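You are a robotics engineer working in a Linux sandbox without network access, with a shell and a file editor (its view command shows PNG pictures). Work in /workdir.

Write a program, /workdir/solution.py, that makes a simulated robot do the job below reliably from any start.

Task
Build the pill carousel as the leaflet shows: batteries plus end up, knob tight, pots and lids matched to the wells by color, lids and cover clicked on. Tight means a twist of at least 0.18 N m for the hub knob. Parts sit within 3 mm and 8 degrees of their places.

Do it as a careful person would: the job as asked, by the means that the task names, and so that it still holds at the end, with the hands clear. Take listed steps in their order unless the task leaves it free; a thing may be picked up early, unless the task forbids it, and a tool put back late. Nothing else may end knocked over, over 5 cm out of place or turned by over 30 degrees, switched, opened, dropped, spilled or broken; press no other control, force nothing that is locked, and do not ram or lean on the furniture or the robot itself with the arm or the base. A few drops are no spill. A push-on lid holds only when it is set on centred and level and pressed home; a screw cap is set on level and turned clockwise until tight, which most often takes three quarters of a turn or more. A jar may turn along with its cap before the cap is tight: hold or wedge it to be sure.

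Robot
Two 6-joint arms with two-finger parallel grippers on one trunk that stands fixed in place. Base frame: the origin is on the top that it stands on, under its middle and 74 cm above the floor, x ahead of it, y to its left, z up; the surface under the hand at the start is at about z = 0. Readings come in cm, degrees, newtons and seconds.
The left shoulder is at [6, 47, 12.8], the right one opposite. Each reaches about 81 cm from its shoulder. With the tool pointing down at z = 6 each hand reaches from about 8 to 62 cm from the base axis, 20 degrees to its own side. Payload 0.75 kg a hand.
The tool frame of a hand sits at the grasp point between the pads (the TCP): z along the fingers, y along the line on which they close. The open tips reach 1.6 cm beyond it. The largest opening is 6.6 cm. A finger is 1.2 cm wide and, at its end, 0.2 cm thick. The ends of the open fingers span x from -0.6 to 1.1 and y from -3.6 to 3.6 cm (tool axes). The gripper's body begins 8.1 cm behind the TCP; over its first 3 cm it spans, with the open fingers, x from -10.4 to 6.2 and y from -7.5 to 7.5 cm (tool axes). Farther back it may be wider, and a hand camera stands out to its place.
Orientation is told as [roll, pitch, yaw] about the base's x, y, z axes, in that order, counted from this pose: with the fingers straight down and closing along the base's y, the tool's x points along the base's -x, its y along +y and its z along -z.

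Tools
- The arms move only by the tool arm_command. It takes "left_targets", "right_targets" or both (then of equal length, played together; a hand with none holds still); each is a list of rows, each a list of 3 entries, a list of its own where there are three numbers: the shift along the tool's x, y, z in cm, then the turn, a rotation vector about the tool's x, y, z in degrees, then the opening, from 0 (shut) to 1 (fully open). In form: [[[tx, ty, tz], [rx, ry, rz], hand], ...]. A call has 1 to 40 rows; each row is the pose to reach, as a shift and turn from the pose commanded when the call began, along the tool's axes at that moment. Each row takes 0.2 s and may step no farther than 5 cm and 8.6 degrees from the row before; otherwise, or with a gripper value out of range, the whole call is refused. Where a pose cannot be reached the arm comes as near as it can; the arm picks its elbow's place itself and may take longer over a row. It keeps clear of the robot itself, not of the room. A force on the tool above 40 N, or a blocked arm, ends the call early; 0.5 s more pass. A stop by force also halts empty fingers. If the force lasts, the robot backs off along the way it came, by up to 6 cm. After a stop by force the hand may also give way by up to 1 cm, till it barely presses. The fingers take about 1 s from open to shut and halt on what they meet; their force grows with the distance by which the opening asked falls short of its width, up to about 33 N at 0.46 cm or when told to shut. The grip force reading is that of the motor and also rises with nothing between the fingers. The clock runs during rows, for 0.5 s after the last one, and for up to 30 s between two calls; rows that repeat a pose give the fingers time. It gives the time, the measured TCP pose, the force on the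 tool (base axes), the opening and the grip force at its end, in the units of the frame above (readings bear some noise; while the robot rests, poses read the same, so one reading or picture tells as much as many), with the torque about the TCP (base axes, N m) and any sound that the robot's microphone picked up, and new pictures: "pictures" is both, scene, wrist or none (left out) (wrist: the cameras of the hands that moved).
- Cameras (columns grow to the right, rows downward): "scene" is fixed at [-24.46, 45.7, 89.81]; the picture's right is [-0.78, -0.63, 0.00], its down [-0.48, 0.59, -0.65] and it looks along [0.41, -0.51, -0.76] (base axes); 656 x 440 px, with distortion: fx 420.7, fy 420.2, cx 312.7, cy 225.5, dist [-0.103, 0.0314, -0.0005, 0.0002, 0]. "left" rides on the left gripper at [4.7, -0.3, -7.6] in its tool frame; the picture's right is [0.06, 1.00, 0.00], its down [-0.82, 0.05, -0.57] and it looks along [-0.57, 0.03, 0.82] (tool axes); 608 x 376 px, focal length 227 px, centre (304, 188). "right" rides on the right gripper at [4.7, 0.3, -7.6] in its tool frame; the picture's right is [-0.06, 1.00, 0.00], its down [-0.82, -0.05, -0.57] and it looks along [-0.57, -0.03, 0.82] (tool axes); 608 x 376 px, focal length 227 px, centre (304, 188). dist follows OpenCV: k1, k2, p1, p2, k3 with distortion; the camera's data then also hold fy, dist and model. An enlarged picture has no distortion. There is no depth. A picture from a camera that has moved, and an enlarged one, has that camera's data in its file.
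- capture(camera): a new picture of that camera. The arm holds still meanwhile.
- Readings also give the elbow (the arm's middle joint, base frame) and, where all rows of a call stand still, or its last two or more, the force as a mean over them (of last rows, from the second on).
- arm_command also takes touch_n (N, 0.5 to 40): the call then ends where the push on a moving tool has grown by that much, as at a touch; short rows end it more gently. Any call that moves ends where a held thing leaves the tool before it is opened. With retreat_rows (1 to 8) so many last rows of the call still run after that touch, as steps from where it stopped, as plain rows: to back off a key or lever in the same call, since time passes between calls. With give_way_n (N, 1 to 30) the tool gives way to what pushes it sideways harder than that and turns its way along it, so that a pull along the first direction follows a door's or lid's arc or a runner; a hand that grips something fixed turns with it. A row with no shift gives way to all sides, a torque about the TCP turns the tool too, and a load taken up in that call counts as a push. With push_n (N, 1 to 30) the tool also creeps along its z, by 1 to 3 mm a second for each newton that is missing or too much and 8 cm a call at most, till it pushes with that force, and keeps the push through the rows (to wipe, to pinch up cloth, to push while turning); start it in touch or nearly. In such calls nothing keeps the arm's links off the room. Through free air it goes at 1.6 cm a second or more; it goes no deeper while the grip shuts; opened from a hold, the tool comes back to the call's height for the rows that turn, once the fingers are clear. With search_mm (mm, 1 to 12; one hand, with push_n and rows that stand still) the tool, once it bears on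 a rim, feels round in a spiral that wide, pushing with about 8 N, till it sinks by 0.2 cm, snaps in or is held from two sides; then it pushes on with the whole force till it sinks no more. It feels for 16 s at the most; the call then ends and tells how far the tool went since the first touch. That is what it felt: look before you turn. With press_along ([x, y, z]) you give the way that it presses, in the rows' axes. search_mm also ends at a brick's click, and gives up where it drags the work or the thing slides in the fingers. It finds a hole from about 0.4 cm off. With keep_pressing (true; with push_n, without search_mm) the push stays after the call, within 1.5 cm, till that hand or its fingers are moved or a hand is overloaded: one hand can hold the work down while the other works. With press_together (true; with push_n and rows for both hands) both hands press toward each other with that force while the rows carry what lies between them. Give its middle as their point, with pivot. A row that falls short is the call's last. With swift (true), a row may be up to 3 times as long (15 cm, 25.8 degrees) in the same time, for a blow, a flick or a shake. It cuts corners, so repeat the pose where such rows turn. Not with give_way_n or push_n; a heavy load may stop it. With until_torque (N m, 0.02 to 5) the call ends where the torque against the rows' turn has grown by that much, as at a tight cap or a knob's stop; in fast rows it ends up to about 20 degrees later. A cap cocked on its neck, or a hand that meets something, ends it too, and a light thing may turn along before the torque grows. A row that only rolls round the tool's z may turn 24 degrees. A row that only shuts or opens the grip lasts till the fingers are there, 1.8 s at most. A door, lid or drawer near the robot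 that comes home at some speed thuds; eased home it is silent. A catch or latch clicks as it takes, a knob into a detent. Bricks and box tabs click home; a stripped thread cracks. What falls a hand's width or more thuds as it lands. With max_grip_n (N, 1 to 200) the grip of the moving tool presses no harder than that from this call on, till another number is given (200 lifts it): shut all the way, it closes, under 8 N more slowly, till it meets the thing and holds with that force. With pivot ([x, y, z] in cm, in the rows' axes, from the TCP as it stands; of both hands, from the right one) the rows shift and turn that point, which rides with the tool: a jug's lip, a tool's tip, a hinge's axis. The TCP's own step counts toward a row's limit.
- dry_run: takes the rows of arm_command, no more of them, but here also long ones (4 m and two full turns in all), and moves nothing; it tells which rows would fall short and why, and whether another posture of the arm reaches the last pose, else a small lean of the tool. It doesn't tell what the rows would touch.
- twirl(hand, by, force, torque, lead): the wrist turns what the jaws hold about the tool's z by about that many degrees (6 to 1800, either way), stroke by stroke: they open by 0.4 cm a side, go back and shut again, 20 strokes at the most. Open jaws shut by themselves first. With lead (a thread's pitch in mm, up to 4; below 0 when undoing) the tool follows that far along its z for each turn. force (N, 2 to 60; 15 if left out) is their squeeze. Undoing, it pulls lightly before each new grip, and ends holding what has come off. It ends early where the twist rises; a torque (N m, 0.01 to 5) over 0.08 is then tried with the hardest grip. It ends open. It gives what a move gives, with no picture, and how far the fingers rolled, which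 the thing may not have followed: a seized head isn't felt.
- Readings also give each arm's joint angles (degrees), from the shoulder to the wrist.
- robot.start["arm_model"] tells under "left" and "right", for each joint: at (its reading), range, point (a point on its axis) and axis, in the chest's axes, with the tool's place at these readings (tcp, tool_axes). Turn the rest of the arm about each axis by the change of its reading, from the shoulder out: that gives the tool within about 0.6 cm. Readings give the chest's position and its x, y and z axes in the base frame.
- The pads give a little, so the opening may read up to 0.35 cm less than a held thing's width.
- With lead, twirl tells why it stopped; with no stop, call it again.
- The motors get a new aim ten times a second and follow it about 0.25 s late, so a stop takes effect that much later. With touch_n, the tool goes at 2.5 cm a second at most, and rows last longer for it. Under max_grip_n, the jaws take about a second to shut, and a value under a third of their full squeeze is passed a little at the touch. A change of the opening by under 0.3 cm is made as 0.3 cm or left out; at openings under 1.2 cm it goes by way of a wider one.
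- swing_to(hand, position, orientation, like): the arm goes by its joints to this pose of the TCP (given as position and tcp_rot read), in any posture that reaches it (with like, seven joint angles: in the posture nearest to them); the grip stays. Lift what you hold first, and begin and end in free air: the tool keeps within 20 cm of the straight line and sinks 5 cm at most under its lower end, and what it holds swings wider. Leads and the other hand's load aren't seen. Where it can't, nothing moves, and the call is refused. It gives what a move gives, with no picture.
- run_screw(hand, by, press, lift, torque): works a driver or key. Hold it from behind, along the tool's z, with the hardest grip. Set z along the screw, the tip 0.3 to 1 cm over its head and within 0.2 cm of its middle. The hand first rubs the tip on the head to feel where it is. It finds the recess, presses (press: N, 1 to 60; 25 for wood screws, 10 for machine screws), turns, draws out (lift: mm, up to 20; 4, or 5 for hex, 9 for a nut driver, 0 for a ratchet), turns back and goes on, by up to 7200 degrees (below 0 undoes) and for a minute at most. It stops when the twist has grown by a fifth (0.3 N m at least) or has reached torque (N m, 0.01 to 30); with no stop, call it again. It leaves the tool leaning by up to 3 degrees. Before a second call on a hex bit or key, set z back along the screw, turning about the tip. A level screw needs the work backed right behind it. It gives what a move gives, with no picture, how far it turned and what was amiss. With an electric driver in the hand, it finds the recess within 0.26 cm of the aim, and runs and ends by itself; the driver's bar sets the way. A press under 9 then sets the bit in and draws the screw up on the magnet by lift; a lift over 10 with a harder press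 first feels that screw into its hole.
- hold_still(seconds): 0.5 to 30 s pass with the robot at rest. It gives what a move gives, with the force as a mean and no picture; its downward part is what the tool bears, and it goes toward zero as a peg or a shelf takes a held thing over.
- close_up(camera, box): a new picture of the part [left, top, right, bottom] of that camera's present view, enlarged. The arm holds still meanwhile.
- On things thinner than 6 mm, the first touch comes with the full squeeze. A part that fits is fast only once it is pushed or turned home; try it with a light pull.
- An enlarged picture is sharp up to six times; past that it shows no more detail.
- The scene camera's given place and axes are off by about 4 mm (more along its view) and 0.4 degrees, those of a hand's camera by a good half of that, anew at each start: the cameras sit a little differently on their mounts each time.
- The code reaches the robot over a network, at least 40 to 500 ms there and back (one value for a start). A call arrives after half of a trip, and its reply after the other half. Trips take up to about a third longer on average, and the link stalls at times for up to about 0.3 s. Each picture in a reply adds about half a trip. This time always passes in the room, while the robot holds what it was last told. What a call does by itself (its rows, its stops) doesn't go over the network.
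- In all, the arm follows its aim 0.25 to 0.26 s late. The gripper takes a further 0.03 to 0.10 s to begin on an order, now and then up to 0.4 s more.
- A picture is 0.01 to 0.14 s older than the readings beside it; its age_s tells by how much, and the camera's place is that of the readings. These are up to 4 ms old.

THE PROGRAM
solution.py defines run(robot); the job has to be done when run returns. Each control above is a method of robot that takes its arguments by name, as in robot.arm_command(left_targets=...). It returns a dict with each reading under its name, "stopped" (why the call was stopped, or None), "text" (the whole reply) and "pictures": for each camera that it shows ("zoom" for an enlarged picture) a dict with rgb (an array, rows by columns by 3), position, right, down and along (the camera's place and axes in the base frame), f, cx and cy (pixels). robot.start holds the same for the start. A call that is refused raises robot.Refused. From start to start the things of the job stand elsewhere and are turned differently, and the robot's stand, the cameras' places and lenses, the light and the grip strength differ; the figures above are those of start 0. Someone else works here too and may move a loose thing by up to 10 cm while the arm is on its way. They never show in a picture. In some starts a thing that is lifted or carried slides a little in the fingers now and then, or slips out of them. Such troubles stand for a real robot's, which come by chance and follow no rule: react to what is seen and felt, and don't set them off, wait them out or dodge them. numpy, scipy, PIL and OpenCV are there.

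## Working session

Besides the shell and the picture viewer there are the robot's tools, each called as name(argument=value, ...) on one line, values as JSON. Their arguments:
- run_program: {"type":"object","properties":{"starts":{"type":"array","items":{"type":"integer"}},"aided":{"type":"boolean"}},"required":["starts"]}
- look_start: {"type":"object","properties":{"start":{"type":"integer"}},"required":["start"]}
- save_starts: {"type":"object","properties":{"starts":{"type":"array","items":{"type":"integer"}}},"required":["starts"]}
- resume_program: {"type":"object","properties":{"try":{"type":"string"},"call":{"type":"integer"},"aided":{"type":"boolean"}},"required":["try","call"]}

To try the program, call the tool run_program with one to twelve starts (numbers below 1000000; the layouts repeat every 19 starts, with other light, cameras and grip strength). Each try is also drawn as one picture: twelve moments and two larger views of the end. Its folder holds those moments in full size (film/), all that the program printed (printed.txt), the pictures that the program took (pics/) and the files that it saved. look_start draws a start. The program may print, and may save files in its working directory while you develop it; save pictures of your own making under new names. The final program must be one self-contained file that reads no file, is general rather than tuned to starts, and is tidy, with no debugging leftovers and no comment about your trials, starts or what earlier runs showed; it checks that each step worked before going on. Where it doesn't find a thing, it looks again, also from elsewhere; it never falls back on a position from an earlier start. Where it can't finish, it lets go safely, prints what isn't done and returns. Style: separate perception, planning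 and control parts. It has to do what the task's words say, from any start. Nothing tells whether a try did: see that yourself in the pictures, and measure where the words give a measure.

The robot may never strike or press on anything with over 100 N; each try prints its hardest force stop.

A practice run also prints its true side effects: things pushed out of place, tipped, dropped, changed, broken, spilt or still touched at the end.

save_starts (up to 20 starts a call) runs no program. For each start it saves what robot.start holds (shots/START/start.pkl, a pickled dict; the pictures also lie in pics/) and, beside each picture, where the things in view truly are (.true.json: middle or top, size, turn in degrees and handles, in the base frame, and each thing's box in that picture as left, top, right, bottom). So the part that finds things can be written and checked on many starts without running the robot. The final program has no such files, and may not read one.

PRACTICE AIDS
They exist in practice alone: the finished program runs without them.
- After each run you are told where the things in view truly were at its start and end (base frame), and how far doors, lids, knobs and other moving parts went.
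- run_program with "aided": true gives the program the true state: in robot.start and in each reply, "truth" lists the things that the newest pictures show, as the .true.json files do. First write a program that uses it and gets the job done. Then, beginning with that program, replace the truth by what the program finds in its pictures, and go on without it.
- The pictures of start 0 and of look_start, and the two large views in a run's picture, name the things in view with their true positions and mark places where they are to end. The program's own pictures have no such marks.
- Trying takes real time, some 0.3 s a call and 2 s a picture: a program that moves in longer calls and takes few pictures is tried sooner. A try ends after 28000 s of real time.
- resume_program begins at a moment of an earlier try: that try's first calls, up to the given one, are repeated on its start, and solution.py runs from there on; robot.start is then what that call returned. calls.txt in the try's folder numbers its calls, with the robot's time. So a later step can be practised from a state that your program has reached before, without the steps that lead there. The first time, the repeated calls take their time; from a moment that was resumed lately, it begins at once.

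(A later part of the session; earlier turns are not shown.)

```bash
cd /workdir && cat src/i_job.py
```

```text
# ======================================================================================
# The job: getting about and finding things.
# ======================================================================================

VIEWPOINTS = ((48, -60, 0), (44, -10, 10), (32, -10, 10), (26, 10, 0), (14, 40, -10), (14, 0, 0), (14, -80, 0), (21, -80, 0),
              (32, -30, 0))
WIDE = [104, 0, 504, 247]


class Trouble(Exception):
    """A step that can't be done."""


def ball(kind, frame, margin):
    return carry(frame, [0, 0, kind.height / 2]), math.hypot(kind.radius, kind.height / 2) + margin


class Scout:
    """Moves the hands about and keeps the world up to date."""

    def __init__(self, robot):
        self.link, self.world = Link(robot), World()
        self.eyes, self.planner = Eyes(self.link, self.world), Planner(self.world)
        self.arms = {hand: Arm(self.link, self.world.belief, hand) for hand in SIDES}
        self.parked, self.given_up = set(), set()

    def go(self, hand, goal):
        """Bring a hand to a pose, with the other one out of its way."""
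        for other in set(SIDES) - self.parked - {hand}:
            self.park(other)
        self.parked.discard(hand)
        self.drive(hand, goal)

    def drive(self, hand, goal):
        arm, world, goal = self.arms[hand], self.world, within_reach(hand, goal)
        if world.is_holding(hand):
            load = carry(world.held_pose(), outline(world.hold.part.kind))
            arm.travel(self.planner.route(hand, arm.tool, goal, arm.gap, load), 3.2)
        else:
            arm.travel(self.planner.route(hand, arm.tool, goal, max(arm.gap, arm.opening)), 4.2)

    def park(self, hand):
        self.drive(hand, around(hand, 27, -12, 20))
        self.parked.add(hand)

    def view_from(self, hand, tool):
        """A picture from this pose, or from as near it as the hand gets."""
        with contextlib.suppress(Mishap):
            self.go(hand, tool)
        if self.arms[hand].opening < WIDEST and not self.world.is_holding(hand):
            self.arms[hand].set_fingers(WIDEST)
        return self.eyes.take(hand, WIDE)

    def look(self, hand, *balls):
        """An enlarged picture of these (middle, radius) pairs."""
        points = [middle + radius * way for middle, radius in balls for way in np.r_[np.eye(3), -np.eye(3)]]
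        return self.eyes.aim_at(hand, np.array(points), self.arms[hand].tool)

    def survey(self):
        world, eyes = self.world, self.eyes
        far_side = np.array(list(itertools.product((42, 70), (-35, 45), (0, 26))), float)
        scenes, views = [], {}
        for hand, arm in self.arms.items():
            self.drive(hand, pose(arm.tool[:3, :3], [*arm.tool[:2, 3], max(arm.tool[2, 3], 24)]))
        for hand in SIDES:
            scenes.append(eyes.aim_at('scene', far_side))
            views[hand] = [self.view_from(hand, around(hand, radius, angle, 25, lean)) for radius, angle, lean in VIEWPOINTS]
        left, right = views['left'], views['right']
        eyes.find(LEAFLET, scenes)
        for part, order in ((world.base, [view for pair in zip(left, right) for view in pair]), (world.wheel, left[::-1] + right)):
            eyes.find(part.kind, order)
            self.require(part)
            eyes.calibrate(part, left + right + scenes)
        eyes.find(LEAFLET, left[:4] + right[:4])
        for kind in (POT, LID):
            eyes.find(kind, right[::-1] + left)
        for kind in (COVER, KNOB, BATTERY, BUSHING):
            eyes.find(kind, left[::-1] + right)
        note('LOST', [str(part) for part in world.lost()])  #dev

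    def search(self, part, patience=None):
        """Look for a lost part from nearby, beginning where it was last or where its like are; tells whether it was found."""
        world = self.world
        known = [other for other in world.parts if other.attitude is not None and other.kind is not LEAFLET]
        hints = [other for other in known if other is part] or [other for other in known if other.kind is part.kind] or known
        middle = np.mean([world.pose_of(other)[:2, 3] for other in hints], axis=0) if hints else np.array([30.0, 0.0])
        note('SEARCH', part, middle)  #dev
        for hand, tool in itertools.islice(self.planner.viewpoints(middle), patience):
            view = self.view_from(hand, tool)
            for attitude in part.kind.attitudes:
                self.eyes.find(part.kind, [view], attitude)
                if part.state != 'lost':
                    return True
        return False

    def require(self, part):
        """Find a lost part; if it doesn't show nearby, it may have been taken for one of its like."""
        if part.state == 'lost' and not self.search(part, 6):
            for other in self.world.parts:
                if other.kind is part.kind and other.state == 'loose':
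                    other.state = 'lost'
            if not self.search(part):
                raise Trouble(f'the {part} is nowhere to be seen')

    def find_lost(self, needed):
        """Look everywhere for the lost parts that are needed now, and briefly for those that might be in the way."""
        for part in self.world.lost():
            if part in needed:
                self.require(part)
            elif part.state == 'lost' and part not in self.given_up | {self.world.leaflet} and not self.search(part, 9):
                self.given_up.add(part)


# ======================================================================================
# The job: taking parts and putting them in their places.
# ======================================================================================

POT_ORDER = ('green', 'yellow', 'orange', 'red', 'pink', 'purple', 'blue')
LARGE = (COVER, WHEEL)
CLICK_FORCES = (17, 22, 27, 31)
THREAD_PITCH, THREAD_LENGTH = 0.125, 0.65
TWIST_WANTED, TWIST_ENOUGH = 0.47, 0.40


class Builder(Scout):
    """`move` is the move under way; `setbacks` counts the mishaps with its part, `mishaps` those since it was gripped."""

    def __init__(self, robot):
        super().__init__(robot)
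        self.move, self.setbacks, self.mishaps = None, 0, 0

    @property
    def arm(self):
        return self.arms[self.move.hand]

    @property
    def load(self):
        return self.world.hold.part

    @property
    def load_pose(self):
        return self.arm.tool @ self.world.held_pose()

    @property
    def foot(self):
        """The middle of the held part's underside, in the tool's axes."""
        return self.world.held_pose()[:3, 3]

    def steps(self):
        """The parts and their seats in the leaflet's order."""
        world, base, wheel = self.world, self.world.base, self.world.wheel
        for battery, hole in zip(world.batteries, CELL_HOLES):
            yield battery, Seat(base, standing(*hole, 2.4), 2.0, HOLDER_TOP - 2.4, 0.05, (base,))
        yield world.cover, Seat(base, standing(13.72, 0, 3.2), 4.3, HOLDER_TOP - 3.2, 0.07, (base, *world.batteries))
        yield world.bushing, Seat(base, standing(0, 0, DECK), 4.8, PIN_TOP - DECK, 0.07, (base, world.cover))
        yield wheel, Seat(base, standing(0, 0, 2.4), 4.6, 3.6, 0.06, (base, world.bushing))
        yield world.knob, Seat(base, standing(0, 0, 6.05), 1.0, PIN_TOP - 6.05, 0.06, (wheel,))
        for colour in POT_ORDER:
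            yield world.pots[colour], Seat(wheel, standing(*WELLS[colour], WELL_FLOOR), 1.6, WELL_RIM - WELL_FLOOR, 0.08, (wheel,))
        for colour in POT_ORDER:
            yield world.lids[colour], Seat(world.pots[colour], standing(0, 0, 2.5), 1.3, 0.9, 0.06, (wheel, world.pots[colour]))

    # ---------------------------------------------------------------- taking

    def sight(self, part):
        """Make sure from above that a part and its neighbours are where they were."""
        world, eyes = self.world, self.eyes
        view = eyes.take(self.move.hand, WIDE)
        world.belief.loosen(part, [0.6, 0.6, 4])
        gone = [] if eyes.observe(view, part, 1.5) else [part]
        gone += eyes.missing(eyes.correct(view), [other for other in world.parts if other.state == 'loose' and other is not part])
        for other in gone:
            other.state = 'lost'
        if gone:
            raise Mishap(f'the {gone[0]} is not where it was')

    def pick(self, part):
        kind, world, arm, take = part.kind, self.world, self.arm, self.move.take
        planned = world.pose_of(part)
        arm.opening = min(kind.width + 2 * take.play, WIDEST)
        self.go(arm.hand, shifted(take.tool, (kind.bite + (9 if kind is WHEEL else 4.5)) * UP))
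        self.sight(part)
        frame = world.pose_of(part)
        if kind.period or is_lying(frame):
            grip = frame @ inverse(planned) @ take.tool
        else:
            grip = shifted(take.tool, frame[:3, 3] - planned[:3, 3])
        self.planner.failed.append(take.tool)
        if not arm.reaches(shifted(grip, -0.7 * UP)):
            raise Mishap(f'the {part} is out of reach that way')
        tips = np.array([0, 0, TIP])
        arm.slide(shifted(grip, (kind.bite + 2) * UP), shifted(grip, (kind.bite + 0.5) * UP), pace=1.0)
        arm.line_up(tips, carry(grip, tips) + (kind.bite + 0.5) * UP, 0.1 if kind is KNOB else take.play / 3.5, 3)
        arm.slide(grip)
        for _ in range(3):
            if not -0.35 < arm.tool[2, 3] - grip[2, 3] < 0.17:
                arm.dip(tips, carry(grip, tips)[2] - 0.05)
        arm.set_fingers(0, max_grip_n=200)
        note('   gripped', part, 'gap', arm.gap, arm.reading('finger_force'), 'off', arm.tool[:3, 3] - grip[:3, 3])  #dev
        if not self.fits_fingers(kind):
            part.state = 'lost'
            raise Mishap(f'the fingers missed the {part}')
        held = inverse(arm.tool) @ frame
        held[1, 3] -= carry(held, [0, 0, kind.height - kind.bite / 2])[1]
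        world.take_hold(arm.hand, part, held)
        self.planner.failed.clear()
        self.mishaps = 0

    def fits_fingers(self, kind):
        return self.arm.opening == 0 and -0.55 < self.arm.gap - kind.width < 0.2

    def tool_for(self, goal, height=0.0):
        """The tool's pose that has the held part so far above its goal, turned as planned as far as the part allows."""
        kind, back = self.load.kind, inverse(self.world.held_pose())
        spare = wrap(tool_yaw(self.move.leave.tool) - tool_yaw(goal @ back))
        if kind is WHEEL or is_lying(goal):
            spare = 0
        elif kind.period:
            spare -= wrap(spare, kind.period)
        return shifted(spun(goal, spare), height * UP) @ back

    def check_load(self, goal):
        """Measure the held part in a picture that also shows its goal; returns the picture."""
        part, before = self.load, self.load_pose
        if not self.fits_fingers(part.kind):
            raise Mishap(f'the {part} has left the fingers')
        view = self.look(self.move.hand, ball(part.kind, before, 0.3), (goal[:3, 3], part.kind.radius + 2.5))
        if not self.eyes.measure_hold(view, 0.07 + 0.02 * self.setbacks):
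            raise Mishap(f'the {part} does not show between the fingers')
        after = self.load_pose
        if np.linalg.norm(after[:3, 3] - before[:3, 3]) > 0.5 or angle_between(after[:3, 2], before[:3, 2]) > 4:
            raise Mishap(f'the {part} has slid in the fingers')
        return view

    def check_seat(self, seat, view, shift):
        """Measure a seat that may have shifted by about so much; tells whether any of its marks showed."""
        self.world.belief.unsettle(seat.marks[-1], shift)
        return any([self.eyes.observe(view, mark, 0.5 + 3 * shift) for mark in seat.marks])

    # ---------------------------------------------------------------- leaving

    def let_go(self, goal, carrier=None):
        """Open the fingers on a part that rests at about this pose and lift them clear of it."""
        arm, part, kind = self.arm, self.load, self.load.kind
        if not self.is_on_pin():
            arm.relax()
        tool, frame = arm.tool, self.load_pose
        arm.set_fingers(min(kind.width + 2 * min(self.move.leave.play, 0.6), WIDEST))
        rest = spun(pose(goal[:3, :3], [*frame[:2, 3], goal[2, 3]]), yaw_of(frame) - yaw_of(goal))
        self.world.belief.place(part, rest, 0.15, carrier)
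        part.state, self.world.hold = 'loose', None
        top = shifted(tool, (kind.bite + (9 if kind is WHEEL else 3.5)) * UP)
        arm.slide(shifted(tool, (kind.bite + 0.5) * UP), within_reach(arm.hand, top), pace=0.8)

    def set_down(self):
        arm, spot = self.arm, self.move.stop
        self.go(arm.hand, self.tool_for(spot, 2.0))
        if self.mishaps < 5:
            self.check_load(spot)
        arm.slide(self.tool_for(spot, 0.8), self.tool_for(spot, -0.15), pace=0.4)
        if self.load_pose[2, 3] > spot[2, 3] + 0.5 and self.mishaps < 5:
            raise Mishap(f'something lies under the {self.load}')
        self.let_go(spot)

    def preview(self, seat):
        """Look at a seat with the hand as it will stand there, before a large part hides it."""
        view = self.view_from(self.move.hand, shifted(self.move.leave.tool, (seat.clear + 2) * UP))
        if not self.check_seat(seat, view, 0.25):
            self.find_again(seat)

    def approach(self, seat):
        """Carry the held part over its seat."""
        hand, goal = self.move.hand, self.world.seat_pose(seat)
        self.go(hand, self.tool_for(goal, seat.clear + 1.6))
        view = self.check_load(goal)
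        if self.load.kind in LARGE:
            self.check_seat(seat, view, 0.05)
        elif not self.check_seat(seat, view, 0.25) and not self.check_seat(seat, self.eyes.take(hand), 0.25):
            self.find_again(seat)

    def find_again(self, seat):
        """Look for a seat from higher up, else count the base as lost; either way the move must be planned anew."""
        base = self.world.base
        for hand, tool in itertools.islice(self.planner.viewpoints(self.world.pose_of(base)[:2, 3]), 3):
            view = self.view_from(hand, shifted(tool, 5 * UP))
            self.world.belief.loosen(base, [2, 2, 6])
            if self.eyes.observe(view, seat.marks[0], 4.0, VAGUE, (-8, 0, 8)):
                break
        else:
            base.state = 'lost'
        raise Mishap(f'the {seat.carrier} was not where it had been')

    def enter(self, seat):
        """Bring the held part into the mouth of its seat."""
        arm, world = self.arm, self.world
        for attempt, nudge in enumerate((0, 0.07, -0.07)):
            goal = world.seat_pose(seat)
            joints = arm.dipped(world.belief.read_joints(arm.hand, self.tool_for(goal, seat.mouth)), self.foot, goal[2, 3] + seat.mouth + 0.3)
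            hover = world.belief.true_tool(arm.hand, tool_at(arm.hand, joints))
            arm.slide(*([] if attempt else [shifted(hover, (seat.clear + 0.5 - seat.mouth) * UP)]), hover)
            self.check_seat(seat, self.check_load(goal), 0.07)
            mouth = world.seat_pose(seat)[:3, 3] + seat.mouth * UP + nudge * hover[:3, 0] * [1, 1, 0]
            if not 0.12 < self.load_pose[2, 3] - mouth[2] < 0.6:
                arm.dip(self.foot, mouth[2] + 0.3)
            if arm.line_up(self.foot, mouth, seat.tolerance) < 3 * seat.tolerance and self.sinks(mouth[2]):
                return
            arm.dip(self.foot, mouth[2] + 0.5)
        raise Mishap(f'the {self.load} does not go in')

    def sinks(self, level):
        """Lower the held part; tells whether it gets below this level, as far as its kind can without a push or a turn."""
        for depth in (0.55, 0.9):
            self.arm.dip(self.foot, level - depth)
            note('   ENTRY', self.load, depth, self.load_pose[2, 3] - level, self.load_pose[:3, 3], 'F', self.arm.reading('contact_force'), 'stretch', stretch(self.arm.hand, self.arm.tool), self.link.sounds)  #dev
            if self.load.kind is KNOB or self.load_pose[2, 3] < level - 0.55 * depth:
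                return True
        return False

    def touch(self, arm, spot):
        """Shut the fingers and set their tips on a spot of a level top; returns the point of the tool that touches."""
        tip, axes = lowest_tip(arm.tool), arm.tool[:3, :3]
        arm.set_fingers(0)
        arm.slide(pose(axes, spot - axes @ tip + 1.6 * UP), pose(axes, spot - axes @ tip + 0.7 * UP))
        arm.line_up(tip, spot, 0.15, 3)
        arm.dip(tip, spot[2] - 0.15)
        return tip

    def click(self, part):
        """Press ever harder on the middle of a part that has been set on, until it is heard to snap."""
        arm = self.arm
        tip = self.touch(arm, carry(self.world.pose_of(part), [0, 0, part.kind.height + 0.25]))
        for force in CLICK_FORCES:
            if not self.link.heard_click():
                arm.press(tip, force)
        arm.relax()
        arm.slide(within_reach(arm.hand, shifted(arm.tool, 3 * UP)))
        if not self.link.heard_click():
            raise Mishap(f'the {part} does not click on')

    def is_on_pin(self):
        """Whether the hand is at the knob, and the knob so low on its pin that the thread may have caught."""
        return (self.load.kind is KNOB and distance(self.load_pose, self.world.pose_of(self.world.base)) < 0.8
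                and self.load_pose[2, 3] < PIN_TOP + 0.1)

    def tighten(self, seat):
        """Screw the knob down stroke by stroke with a light grip, then nip it up with a firm one."""
        arm, side, level = self.arm, SIDES[self.move.hand], self.load_pose[2, 3]
        arm.press(self.foot, 2)
        for _ in range(12):
            begin = arm.joints[5]
            try:
                arm.roll(side * begin + 150, 18, until_torque=0.1, max_grip_n=20)
                note('   stroke', 'z', self.load_pose[:3, 3], arm.reading('ft_torque'), arm.gap)  #dev
                arm.relax()
            except Mishap:
                if self.nip_up():
                    return
            level = max(level - THREAD_PITCH * abs(arm.joints[5] - begin) / 360, self.world.seat_pose(seat)[2, 3])
            arm.set_fingers(KNOB.width + 1.2)
            arm.roll(side * arm.joints[5] - 155, 23.5)
            arm.slide(pose(pointing(tool_yaw(arm.tool)), [*self.world.seat_pose(seat)[:2, 3], level + self.foot[2]]))
            arm.set_fingers(0, max_grip_n=20)
            if not self.fits_fingers(KNOB):
                raise Mishap('the knob has come off its pin')
        raise Trouble('the knob does not get tight')

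    def nip_up(self):
        """Turn on in small steps; tells whether the twist, with the wrist's own friction in it, has got high enough."""
        arm, twists = self.arm, [0.0]
        arm.roll(1.0, 1.0, max_grip_n=200)
        while np.mean(twists[-2:]) < TWIST_WANTED and len(twists) < 22 and abs(arm.joints[5]) < 169:
            arm.roll(2.0, 2.0)
            twists.append(arm.reading('ft_torque')[2])
            note('   nip', arm.reading('ft_torque'), arm.joints[5] - joints_for(arm.hand, arm.aim)[5], arm.gap, self.link.sounds)  #dev
        return np.mean(twists[-2:]) > TWIST_ENOUGH

    def insert(self, seat):
        part, world, arm = self.load, self.world, self.arm
        self.link.sounds = ''
        if not self.is_on_pin():
            self.approach(seat)
            self.enter(seat)
        goal = world.seat_pose(seat)
        if part.kind is KNOB:
            checkpoint(self, 'knob down')  #dev
            self.tighten(seat)
        elif part.kind is not LID:
            arm.slide(self.tool_for(goal, 0.15 if part.kind is COVER else -0.2), pace=0.45)
            if self.load_pose[2, 3] > goal[2, 3] + (0.9 if part.kind is COVER else 0.5):
                raise Mishap(f'the {part} does not go home')
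        note('   HOME', part, self.load_pose[:3, 3] - goal[:3, 3])  #dev
        self.let_go(goal, seat.carrier)
        if part.kind is not KNOB:
            self.confirm(part, seat)
        self.finish(part)

    def finish(self, part):
        if part.kind in (COVER, LID) and not self.link.heard_click():
            self.click(part)
        part.state = 'fitted'

    def confirm(self, part, seat):
        """See that a part sits in its seat, if need be from several sides."""
        world, hand = self.world, self.move.hand
        for swing in (0, 40, -80):
            if swing:
                self.go(hand, spun(shifted(self.arm.tool, 1.5 * UP), swing))
            view = self.look(hand, ball(part.kind, world.seat_pose(seat), 3))
            self.check_seat(seat, view, 0.1)
            frame = self.eyes.measure_seated(view, part)
            note('   FITTED', part, None if frame is None else (inverse(world.seat_pose(seat)) @ frame)[:3, 3], None if frame is None else yaw_of(inverse(world.seat_pose(seat)) @ frame))  #dev
            if frame is not None and is_home(part.kind, inverse(world.seat_pose(seat)) @ frame):
                return
        if frame is None:
            part.state = 'lost'
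        else:
            world.belief.place(part, frame, 0.3)
        raise Mishap(f'the {part} does not sit in its place')

    # ---------------------------------------------------------------- the whole

    def back_off(self):
        """See whether the part is still held, and rise a little; the knob is not pulled off its pin."""
        arm = self.arm
        if self.world.hold and self.is_on_pin():
            self.let_go(standing(*self.load_pose[:3, 3]), self.world.wheel)
        if self.world.hold:
            arm.set_fingers(0, max_grip_n=200)
            if not self.fits_fingers(self.load.kind):
                self.world.belief.place(self.load, standing(*self.load_pose[:2, 3], 0, yaw_of(self.load_pose)))
                self.load.state, self.world.hold = 'lost', None
        if arm.opening == 0 and not self.world.hold:
            arm.set_fingers(max(arm.gap + 1.2, 3.0))
        arm.slide(within_reach(arm.hand, shifted(arm.tool, 3 * UP)))

    def recover(self, part, seat):
        """Get clear after a mishap; a part that has slipped out over its seat may have fallen into it."""
        world, was_held = self.world, part.state == 'held'
        self.back_off()
        if was_held and part.state == 'lost' and distance(world.pose_of(part), world.seat_pose(seat)) < 2.5:
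            goal = shifted(world.seat_pose(seat), THREAD_LENGTH * (part.kind is KNOB) * UP)
            world.belief.place(part, goal, 0.15, seat.carrier)
            part.state = 'loose'
            self.arm.set_fingers(WIDEST)
            self.confirm(part, seat)
            if part.kind is not KNOB:
                self.finish(part)

    def advance(self, part, seat):
        """Make the next move that brings a part toward its seat."""
        world = self.world
        self.find_lost([part, *seat.carrier.stack])
        if part.state == 'held':
            self.move = self.planner.onward(self.move.hand, part, world.held_pose(), world.seat_pose(seat), self.mishaps > 2)
        else:
            self.move = self.planner.move(part, world.seat_pose(seat))
        if self.move.cost == math.inf:
            raise Trouble(f'no hand gets the {part} to its place')
        note('MOVE', part, self.move.hand, 'cost', self.move.cost, 'lean', lean_of(self.move.leave.tool), 'twist', self.move.take.tool is not None and twist_of(self.move.hand, self.move.take.tool), twist_of(self.move.hand, self.move.leave.tool), 'play', self.move.take.play, self.move.leave.play, 'stop', None if self.move.stop is None else self.move.stop[:2, 3])  #dev
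        if part.state != 'held':
            if part.kind in LARGE and self.move.stop is None:
                self.preview(seat)
            self.pick(part)
        if self.move.stop is None:
            self.insert(seat)
        else:
            self.set_down()

    def install(self, part, seat):
        upset, self.setbacks = False, 0
        for _ in range(24):
            try:
                if upset and self.move:
                    self.recover(part, seat)
                else:
                    self.advance(part, seat)
                upset = False
            except Mishap as mishap:
                note('MISHAP', mishap, self.link.sounds)  #dev
                upset, self.setbacks, self.mishaps = True, self.setbacks + 1, self.mishaps + 1
            if part.state == 'fitted':
                return
        raise Trouble(f'the {part} could not be fitted')

    def inspect(self):
        """Look the carousel over; returns those of its outer parts that don't show in their places."""
        world = self.world
        unseen = [world.base, world.cover, world.wheel, world.knob, *world.lids.values()]
        world.belief.loosen(world.base, [0.3, 0.3, 2])
        world.belief.loosen(world.wheel, [0.05, 0.05, 4])
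        for hand, tool in itertools.islice(self.planner.viewpoints(world.pose_of(world.wheel)[:2, 3]), 3):
            view = self.view_from(hand, shifted(tool, 5 * UP))
            unseen = [part for part in unseen if not self.eyes.observe(view, part, 1.0, yaws=(-6, 0, 6) if part.kind is WHEEL else (0,))]
            note('INSPECT', [str(part) for part in unseen], world.belief.state(world.wheel))  #dev
            if not unseen:
                break
        return unseen

    def true_up(self):
        """The wheel spins freely, so the work may have turned it: draw it back with the fingertips on a lid."""
        world = self.world
        for _ in range(4):
            unseen = self.inspect()
            stray = yaw_of(inverse(world.pose_of(world.base)) @ world.pose_of(world.wheel))
            if abs(stray) < 3:
                break
            hand, tool, lid = self.planner.handle(world.lids.values())
            arm, top = self.arms[hand], carry(world.pose_of(lid), [0, 0, LID.height])
            self.go(hand, shifted(tool, 3 * UP))
            self.touch(arm, top - 0.2 * UP)
            hub = world.pose_of(world.wheel)[:3, 3]
            arm.slide(*(shifted(tool, spin(2, -share * stray) @ (top - hub) + hub - top - 0.35 * UP) for share in (0.5, 1)), pace=0.2)
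            arm.slide(shifted(arm.tool, 3 * UP))
        if abs(stray) > 6:
            raise Trouble('the wheel does not turn back to its place')
        if unseen:
            raise Trouble(f'the {unseen[0]} does not show in its place')

    def build(self):
        if self.world.lost(BASE):  #dev
            self.survey()
        for part, seat in self.steps():
            if part.state != 'fitted':
                checkpoint(self, str(part))  #dev
                self.install(part, seat)
        checkpoint(self, 'all in')  #dev
        self.true_up()

    def put_away(self):
        """Leave the held part on the free table, or else on whatever is under it."""
        self.back_off()
        if self.world.hold:
            self.mishaps = math.inf
            self.move = self.planner.onward(self.move.hand, self.load, self.world.held_pose(), None, True)
            if self.move.cost < math.inf:
                self.set_down()
            else:
                self.arm.lower_until_touch()
                self.arm.set_fingers(WIDEST)
                self.load.state, self.world.hold = 'lost', None

    def withdraw(self):
        """Let go of whatever is held and take both hands away."""
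        for _ in range(5):
            with contextlib.suppress(Mishap):
                if self.world.hold:
                    self.put_away()
                for hand in sorted(set(SIDES) - self.parked):
                    self.park(hand)
                return


def run(robot):
    job = Builder(robot)
    restore(job)  #dev
    try:
        job.build()
        print('The carousel is built.')
    except Exception as trouble:
        note(_traceback.format_exc())  #dev
        left = [str(part) for part, _ in job.steps() if part.state != 'fitted']
        print(f'Stopped: {trouble}. Not fitted: {", ".join(left) or "nothing"}.')
    job.withdraw()
```

```bash
cd /workdir && cat src/a_geometry.py src/b_robot.py src/c_parts.py
```

```text
import contextlib
import itertools
import math
import re
from dataclasses import dataclass

import cv2
import numpy as np
from scipy.optimize import linear_sum_assignment
from scipy.spatial import ConvexHull
from scipy.spatial.transform import Rotation

# ======================================================================================
# Geometry. Lengths are in cm, angles in degrees, poses are 4 x 4 matrices.
# ======================================================================================

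UP = np.array([0.0, 0.0, 1.0])
UPRIGHT = np.eye(4)
TOOL_DOWN = np.diag([-1.0, 1.0, -1.0])


def pose(rotation=None, position=None):
    matrix = np.eye(4)
    if rotation is not None:
        matrix[:3, :3] = rotation
    if position is not None:
        matrix[:3, 3] = position
    return matrix


def inverse(frame):
    return pose(frame[:3, :3].T, -frame[:3, :3].T @ frame[:3, 3])


def carry(frame, points):
    return np.asarray(points, float) @ frame[:3, :3].T + frame[:3, 3]


def turn(vector):
    return Rotation.from_rotvec(vector, degrees=True).as_matrix()


def turn_vector(rotation):
    return Rotation.from_matrix(rotation).as_rotvec(degrees=True)


def turn_between(a, b):
    """The smallest rotation that takes direction a to direction b."""
    axis = np.cross(a, b)
    size = np.linalg.norm(axis)
    if size < 1e-9:
        return np.eye(3) if a @ b > 0 else turn([180, 0, 0])
    return turn(axis / size * math.degrees(math.atan2(size, a @ b)))


def standing(x, y, z=0.0, yaw=0.0):
    return pose(turn([0, 0, yaw]), [x, y, z])


def shifted(frame, shift):
    return pose(frame[:3, :3], frame[:3, 3] + shift)


def spun(frame, angle):
    """A pose turned about the upright through its origin."""
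    return pose(turn([0, 0, angle]) @ frame[:3, :3], frame[:3, 3])


def heading(vector):
    return math.degrees(math.atan2(vector[1], vector[0]))


def is_lying(frame):
    return abs(frame[2, 2]) < 0.7


def yaw_of(frame):
    return heading(frame[:3, 2 if is_lying(frame) else 0])


def tilt_of(frame):
    return angle_between(frame[:3, 2], UP)


def angle_between(a, b):
    return math.degrees(math.atan2(np.linalg.norm(np.cross(a, b)), np.dot(a, b)))


def wrap(angle, period=360.0):
    return (angle + period / 2) % period - period / 2


def unit(vector):
    return vector / np.linalg.norm(vector, axis=-1, keepdims=True)


def distance(a, b):
    """How far apart two poses are, seen from above."""
    return float(np.linalg.norm(a[:2, 3] - b[:2, 3]))


def angle_apart(a, b):
    return float(np.linalg.norm(turn_vector(b[:3, :3] @ a[:3, :3].T)))


def between(a, b, share):
    return pose(turn(share * turn_vector(b[:3, :3] @ a[:3, :3].T)) @ a[:3, :3], a[:3, 3] + share * (b[:3, 3] - a[:3, 3]))


def steps_between(a, b, stride, swing=8.0):
    """Poses in a straight line after a, up to and with b, no more than `stride` cm and `swing` degrees apart."""
    count = max(1, math.ceil(max(np.linalg.norm(b[:3, 3] - a[:3, 3]) / stride, angle_apart(a, b) / swing)))
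    return [between(a, b, k / count) for k in range(1, count + 1)]


class Shape:
    """A part as upright tubes and convex blocks, with the edges that show in a picture."""

    def __init__(self):
        self.rings, self.walls, self.lines, self.tubes, self.hulls = [], [], [], [], []

    def ring(self, radius, z, at=(0, 0)):
        self.rings.append((*at, radius, z))
        return self

    def wall(self, radius, low, high, at=(0, 0)):
        self.walls.append((*at, radius, low, high))
        return self

    def line(self, a, b):
        self.lines.append((np.array(a, float), np.array(b, float)))
        return self

    def solid_tube(self, inner, outer, low, high, at=(0, 0)):
        self.tubes.append((*at, inner, outer, low, high))
        return self

    def solid_hull(self, corners):
        self.hulls.append(np.unique(ConvexHull(corners).equations.round(6), axis=0))
        return self

    def solid_box(self, low, high):
        return self.solid_hull(list(itertools.product(*zip(low, high))))

    def tube(self, inner, outer, low, high, at=(0, 0)):
        self.solid_tube(inner, outer, low, high, at).wall(outer, low, high, at)
        self.ring(outer, low, at).ring(outer, high, at)
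        return self.ring(inner, high, at) if inner else self

    def box(self, low, high):
        corners = list(itertools.product(*zip(low, high)))
        for a, b in itertools.combinations(corners, 2):
            if sum(i != j for i, j in zip(a, b)) == 1:
                self.line(a, b)
        return self.solid_box(low, high)

    def edges(self, eye, step):
        """Points along the edges, about a step apart, and the edges' directions there."""
        points, directions = [], []
        for x, y, radius, z in self.rings:
            a = np.linspace(0, 2 * np.pi, max(12, int(2 * np.pi * radius / step)), endpoint=False)
            points.append(np.c_[x + radius * np.cos(a), y + radius * np.sin(a), np.full(len(a), z)])
            directions.append(np.c_[-np.sin(a), np.cos(a), np.zeros(len(a))])
        lines = list(self.lines)
        for x, y, radius, low, high in self.walls:
            away = math.hypot(eye[0] - x, eye[1] - y)
            for side in (-1, 1) if away > 1.3 * radius else ():
                a = math.atan2(eye[1] - y, eye[0] - x) + side * math.acos(radius / away)
                foot = np.array([x + radius * math.cos(a), y + radius * math.sin(a), 0])
                lines.append((foot + low * UP, foot + high * UP))
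        for a, b in lines:
            count = max(1, int(np.linalg.norm(b - a) / step))
            points.append(a + np.outer((np.arange(count) + 0.5) / count, b - a))
            directions.append(np.tile(unit(b - a), (count, 1)))
        return np.vstack(points), np.vstack(directions)

    def hides(self, points, eye, margin=-0.02):
        """Which points the solids, grown by the margin, hide from the eye."""
        rays = eye - points
        rays[np.abs(rays) < 1e-9] = 1e-9
        hidden = np.zeros(len(points), bool)
        for x, y, inner, outer, low, high in self.tubes:
            ends = (np.array([[low - margin], [high + margin]]) - points[:, 2]) / rays[:, 2]
            first, last = np.clip(ends.min(0), 0, 1), np.clip(ends.max(0), 0, 1)
            start, way = points[:, :2] - (x, y), rays[:, :2]
            nearest = np.clip(-(start * way).sum(1) / (way * way).sum(1), first, last)
            away = [np.linalg.norm(start + way * t[:, None], axis=1) for t in (nearest, first, last)]
            hidden |= (last > first) & (away[0] < outer + margin) & (np.maximum(away[1], away[2]) > inner - margin)
        for planes in self.hulls:
            slope = rays @ planes[:, :3].T + 1e-12
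            crossing = (margin - points @ planes[:, :3].T - planes[:, 3]) / slope
            hidden |= np.where(slope > 0, crossing, 1).min(1, initial=1) > np.where(slope < 0, crossing, 0).max(1, initial=0)
        return hidden

    def distances(self, points):
        """How far the points are from the solids; below zero inside them."""
        nearest = np.full(len(points), np.inf)
        for x, y, inner, outer, low, high in self.tubes:
            away = np.hypot(points[:, 0] - x, points[:, 1] - y)
            across = np.maximum(away - outer, inner - away) if inner else away - outer
            along = np.maximum(points[:, 2] - high, low - points[:, 2])
            outside = np.hypot(np.maximum(across, 0), np.maximum(along, 0))
            nearest = np.minimum(nearest, outside + np.minimum(np.maximum(across, along), 0))
        for planes in self.hulls:
            nearest = np.minimum(nearest, (points @ planes[:, :3].T + planes[:, 3]).max(1))
        return nearest


# ======================================================================================
# The robot's build.
# ======================================================================================

SIDES = {'left': 1, 'right': -1}
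UPPER_ARM, FOREARM, HAND = np.array([6.0, 0.0, 30.0]), 30.0, 19.97
JOINT_RANGE = np.array([[-175, 175], [-104, 70], [2, 171], [-175, 175], [-105, 126], [-175, 175]], float)
WIDEST, TIP = 6.6, 1.7
MOUNTS = {'left': pose(turn([-28.07, -26.45, 83.65]), [4.70, -0.28, -7.555]),
          'right': pose(turn([-26.88, -28.53, 90.22]), [4.70, 0.28, -7.555])}


def shoulder(hand):
    return np.array([6.0, 47.0 * SIDES[hand], 12.8])


def spin(axis, angle):
    c, s = math.cos(math.radians(angle)), math.sin(math.radians(angle))
    i, j = (axis + 1) % 3, (axis + 2) % 3
    matrix = np.eye(3)
    matrix[i, i], matrix[i, j], matrix[j, i], matrix[j, j] = c, -s, s, c
    return matrix


def arm_links(hand, joints):
    """The elbow, the wrist and the tool's pose at these six joint angles."""
    side = SIDES[hand]
    axes = spin(2, -side * joints[0]) @ spin(1, joints[1])
    elbow = shoulder(hand) + axes @ UPPER_ARM
    axes = axes @ spin(1, joints[2] - 90)
    wrist = elbow + FOREARM * axes[:, 0]
    axes = axes @ spin(0, -side * joints[3]) @ spin(1, joints[4]) @ spin(0, -side * joints[5])
    return elbow, wrist, pose(axes @ spin(1, 90), wrist + HAND * axes[:, 0])


def tool_at(hand, joints):
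    return arm_links(hand, joints)[2]


def stretch(hand, tool):
    """How far the wrist is from the shoulder."""
    return float(np.linalg.norm(tool[:3, 3] - HAND * tool[:3, 2] - shoulder(hand)))


def joints_for(hand, tool):
    """The joint angles, elbow up, that bring the tool to this pose or as near as the arm's length allows."""
    side, upper = SIDES[hand], np.linalg.norm(UPPER_ARM)
    wrist = tool[:3, 3] - HAND * tool[:3, 2] - shoulder(hand)
    out, span = math.hypot(wrist[0], wrist[1]), np.linalg.norm(wrist)
    rise = math.atan2(out, wrist[2]) - math.acos(np.clip((upper ** 2 + span ** 2 - FOREARM ** 2) / (2 * upper * span), -1, 1))
    drop = math.degrees(math.atan2(upper * math.cos(rise) - wrist[2], out - upper * math.sin(rise)))
    lift = math.degrees(rise - math.atan2(UPPER_ARM[0], UPPER_ARM[2]))
    m = (spin(2, heading(wrist)) @ spin(1, drop)).T @ tool[:3, :3] @ spin(1, -90)
    roll, pitch, twist = np.degrees([math.atan2(m[1, 0], -m[2, 0]), math.acos(np.clip(m[0, 0], -1, 1)),
                                     math.atan2(m[0, 1], m[0, 2])])
    return np.array([-side * heading(wrist), lift, drop + 90 - lift, -side * roll, pitch, -side * twist])


def gravity_load(hand, joints):
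    """Roughly, the share of the arm's weight that twists each joint."""
    elbow, wrist, tool = arm_links(hand, joints)
    out = np.array([math.cos(math.radians(joints[0])), -SIDES[hand] * math.sin(math.radians(joints[0])), 0])
    upper, fore, grip = (elbow - shoulder(hand)) @ out, (wrist - elbow) @ out, (tool[:3, 3] - wrist) @ out
    return np.array([0, 2.1 * upper + 1.2 * fore + 0.4 * grip, 1.2 * fore + 0.4 * grip, 0, 0.4 * grip, 0]) / 30


def pointing(yaw, lean=0.0):
    """The tool's axes with the fingers leaning away from the camera's side."""
    return spin(2, yaw) @ spin(1, -lean) @ TOOL_DOWN


def lowest_tip(tool):
    """The point of the shut fingers, in the tool's axes, that touches a level top first."""
    return np.array([0.3 - 0.55 * np.clip(tool[2, 0] / 0.09, -1, 1), 0, TIP - 0.05])


def fingers_shape(gap):
    """The two fingers and their slides, a little generous, in the tool's axes."""
    wedge = np.array([[0.9, 0, 1.95], [-0.2, 0, 1.95], [0.9, 0.3, 1.95], [-0.2, 0.3, 1.95], [1.9, 0.3, -3], [1.9, 2.6, -3],
                      [-3.7, 0.7, -5.1], [-3.7, 2.6, -5.1], [0, 0.7, -6], [1.9, 2.6, -6]])
    slide = np.array([[x, y, z] for x, z in [(1.8, -2.9), (2.9, -3.6), (3.4, -5), (3, -6.2), (-3.7, -6.2), (-3.7, -5.1)]
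                      for y in (0.7, 4.4)])
    shape = Shape()
    for side, corners in itertools.product((-1, 1), (wedge, slide)):
        shape.solid_hull((corners + [0, gap / 2, 0]) * [1, side, 1])
    return shape


def hand_points(gap):
    """Points on the hand's surface in the tool's axes, and how much room each one needs."""
    points = []
    for back in (0, 0.4, 0.8, 1.3, 1.9, 2.6, 3.4, 4.4):
        for x in np.linspace(-0.4 - 0.5 * back, 0.9 + 0.2 * back, 5):
            points += [(x, gap / 2 + y, TIP - back) for y in (0, 0.22 + 0.45 * back)]
    points += [(x, gap / 2 + y, z) for x, z in ((-3.7, -5.1), (-1, -3.6), (1.8, -2.9), (3.2, -4), (3.2, -7), (-3.7, -7))
               for y in (0.5, 1.8, 3.1)]
    points += [(x, -y, z) for x, y, z in points]
    rail = itertools.product((-2.6, 0, 2.6), np.linspace(-7.5, 7.5, 9), (-7.7, -10.2))
    camera = itertools.product((4.5, 6.3), (-1.2, 1.2), (-7.2, -9.5))
    bracket = [(x, y, z) for x, z in ((-4.5, -8.7), (-7, -11), (-9, -10.2), (-10.8, -9.6), (-12.2, -12), (-8.5, -14.2))
               for y in (-2.6, 0, 2.6)]
    wrist = [(*(4.5 * spin(2, angle)[:2, 0]), z) for angle in range(0, 360, 45) for z in (-13.5, -18, -22)]
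    points += [*rail, *camera, *bracket, *wrist]
    points = np.array(points)
    return points, np.clip(0.1 + 0.07 * (TIP - points[:, 2]), 0.1, 0.9)


def fixtures_shape():
    """The robot's mast and the feet of its arms."""
    shape = Shape().solid_tube(0, 5.4, 0, 4.5).solid_tube(0, 3.8, 0, 11).solid_tube(0, 5.3, 0, 60, (-4, 0))
    for hand in SIDES:
        shape.solid_tube(0, 10.2, 0, 1.2, shoulder(hand)[:2]).solid_tube(0, 6.8, 0, 16, shoulder(hand)[:2])
    return shape


FIXTURES = fixtures_shape()
KEEP_OUT = Shape().solid_tube(0, 11.05, 0, 8.55, shoulder('left')[:2]).solid_tube(0, 11.05, 0, 8.55, shoulder('right')[:2])


# ======================================================================================
# The parts. Each has its origin in the middle of its underside; the base has it under the pin.
# ======================================================================================

COLOURS = ('red', 'orange', 'yellow', 'green', 'blue', 'purple', 'pink')
WELLS = {colour: 6.4 * spin(2, -90 - k * 360 / 7)[:2, 0] for k, colour in enumerate(COLOURS)}
CELL_HOLES = ((13.72, -1.9), (13.72, 1.9))
DECK, HOLDER_TOP, PIN_TOP, WELL_FLOOR, WELL_RIM = 2.2, 4.39, 7.0, 0.35, 1.6


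def circle(radius, z, at=(0, 0), count=24):
    a = np.linspace(0, 2 * np.pi, count, endpoint=False)
    return np.c_[at[0] + radius * np.cos(a), at[1] + radius * np.sin(a), np.full(count, z)]


def base_shape():
    shape = Shape().solid_tube(0, 10.29, 0, DECK).ring(10.3, 1.79).ring(10.3, DECK).ring(10.3, 0)
    shape.solid_box([8, -5, 0], [16.7, 5, DECK]).solid_box([-4.4, -13.5, 0], [4.4, -8, DECK])
    shape.box([11.73, -4, DECK], [15.72, 4, HOLDER_TOP])
    shape.solid_tube(0, 0.39, DECK, PIN_TOP).wall(0.39, DECK, 6.0).ring(0.39, DECK)
    for hole in CELL_HOLES:
        shape.ring(1.367, HOLDER_TOP, hole)
    for y in (-12.9, -10.92):
        shape.line([-3.6, y, DECK], [0.2, y, DECK])
    for x in (-3.92, 0.5):
        shape.line([x, -12.6, DECK], [x, -11.2, DECK])
    return shape


def wheel_shape():
    shape = Shape().solid_tube(0.95, 9.8, 0, WELL_FLOOR).ring(9.8, WELL_FLOOR).tube(0.95, 1.58, WELL_FLOOR, 3.6)
    for well in WELLS.values():
        shape.tube(2.03, 2.25, WELL_FLOOR, WELL_RIM, well).ring(2.03, WELL_FLOOR, well)
    return shape


def capped(radius, shoulder_z, top_radius, height, hem=0.0):
    """A drum whose flat top is a little narrower than its wall."""
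    shape = Shape().solid_tube(0, radius, 0, shoulder_z).solid_tube(0, top_radius, 0, height)
    return shape.wall(radius, hem, shoulder_z).ring(radius, hem).ring(top_radius, height)


def leaflet_shape():
    """The folded card, with the origin in the middle of its front foot and x pointing behind it."""
    face = [(0, -21, 0), (0, 21, 0), (15, 21, 26), (15, -21, 26)]
    shape = Shape().solid_hull(face + [(19, -21, 0), (19, 21, 0)])
    for a, b in zip(face, face[1:] + face[:1]):
        shape.line(a, b)
    return shape


@dataclass(eq=False, repr=False)
class Kind:
    name: str
    shape: Shape
    radius: float
    height: float
    skin: np.ndarray
    period: float = 0.0
    width: float = 0.0
    bite: float = 0.0
    tilt_doubt: float = 0.8
    size_doubt: float = 0.008
    least_merit: float = 0.55
    topples: bool = False

    @property
    def lying(self):
        return pose(turn([0, 90, 0]), [-self.height / 2, 0, self.radius])

    @property
    def attitudes(self):
        return (UPRIGHT, self.lying) if self.topples else (UPRIGHT,)


BASE = Kind('base', base_shape(), 10.3, PIN_TOP, circle(7, DECK), period=360, tilt_doubt=0.3, size_doubt=0.003,
            least_merit=0.5)
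WHEEL = Kind('wheel', wheel_shape(), 9.8, 3.6, circle(3.2, WELL_FLOOR), period=360 / 7, width=3.16, bite=1.8,
             tilt_doubt=0.3, size_doubt=0.002, least_merit=0.5)
COVER = Kind('cover', Shape().box([-2.355, -4.36, 0], [2.355, 4.36, 4.47]), 5.0, 4.47, circle(1.8, 4.47), period=180,
             width=4.71, bite=2.0)
BATTERY = Kind('battery', capped(1.3, 4.7, 1.22, 4.83, 0.12).ring(1.3, 3.3).ring(0.34, 4.97), 1.3, 5.0,
               np.r_[circle(0.8, 4.84), circle(1.3, 4.0)], width=2.6, bite=2.0, least_merit=0.52, topples=True)
BUSHING = Kind('bushing', Shape().tube(0.54, 0.9, 0, 3.8), 0.9, 3.8, np.r_[circle(0.72, 3.8), circle(0.9, 2.5)],
               width=1.8, bite=1.8, least_merit=0.5, topples=True)
KNOB = Kind('knob', capped(1.71, 1.32, 1.62, 1.66), 1.72, 1.9, circle(1.2, 1.8), width=3.42, bite=1.5)
POT = Kind('pot', Shape().solid_tube(1.58, 1.87, 0, 3.38).solid_tube(0, 1.8, 0, 0.3).wall(1.87, 0.5, 3.38).ring(1.87, 3.38)
           .ring(1.58, 3.38).ring(1.82, 0), 1.9, 3.38, np.r_[circle(1.73, 3.38), circle(1.87, 2.5), circle(1.58, 2.7)],
           width=3.75, bite=1.6, topples=True)
LID = Kind('lid', capped(2.22, 0.95, 2.09, 1.25).ring(2.22, 0.82), 2.25, 1.25, np.r_[circle(1.85, 1.25), circle(2.22, 0.5)],
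           width=4.42, bite=0.95)
LEAFLET = Kind('leaflet', leaflet_shape(), 28.0, 26.0, np.array([[15 * s, y, 26 * s] for s in (0.2, 0.5, 0.8) for y in range(-18, 19, 4)]),
               period=360, least_merit=0.4)


@dataclass(eq=False, repr=False)
class Part:
    """`state` is one of lost, loose, held and fitted; `attitude` is the pose on the carrier apart from x, y and yaw."""
    kind: Kind
    colour: str = ''
    state: str = 'lost'
    carrier: 'Part' = None
    attitude: np.ndarray = None

    def __str__(self):
        return f'{self.colour} {self.kind.name}'.strip()

    @property
    def stack(self):
        """This part and all those that carry it."""
        return [self, *self.carrier.stack] if self.carrier else [self]


@dataclass
class Seat:
    """Where a part belongs on its carrier.

    The part passes over everything at the height `clear` above it and has to be in line within `tolerance` at `mouth`.
    The `marks` are the parts by which the camera finds the seat.
    """
    carrier: Part
    offset: np.ndarray
    clear: float
    mouth: float
    tolerance: float
    marks: tuple
```

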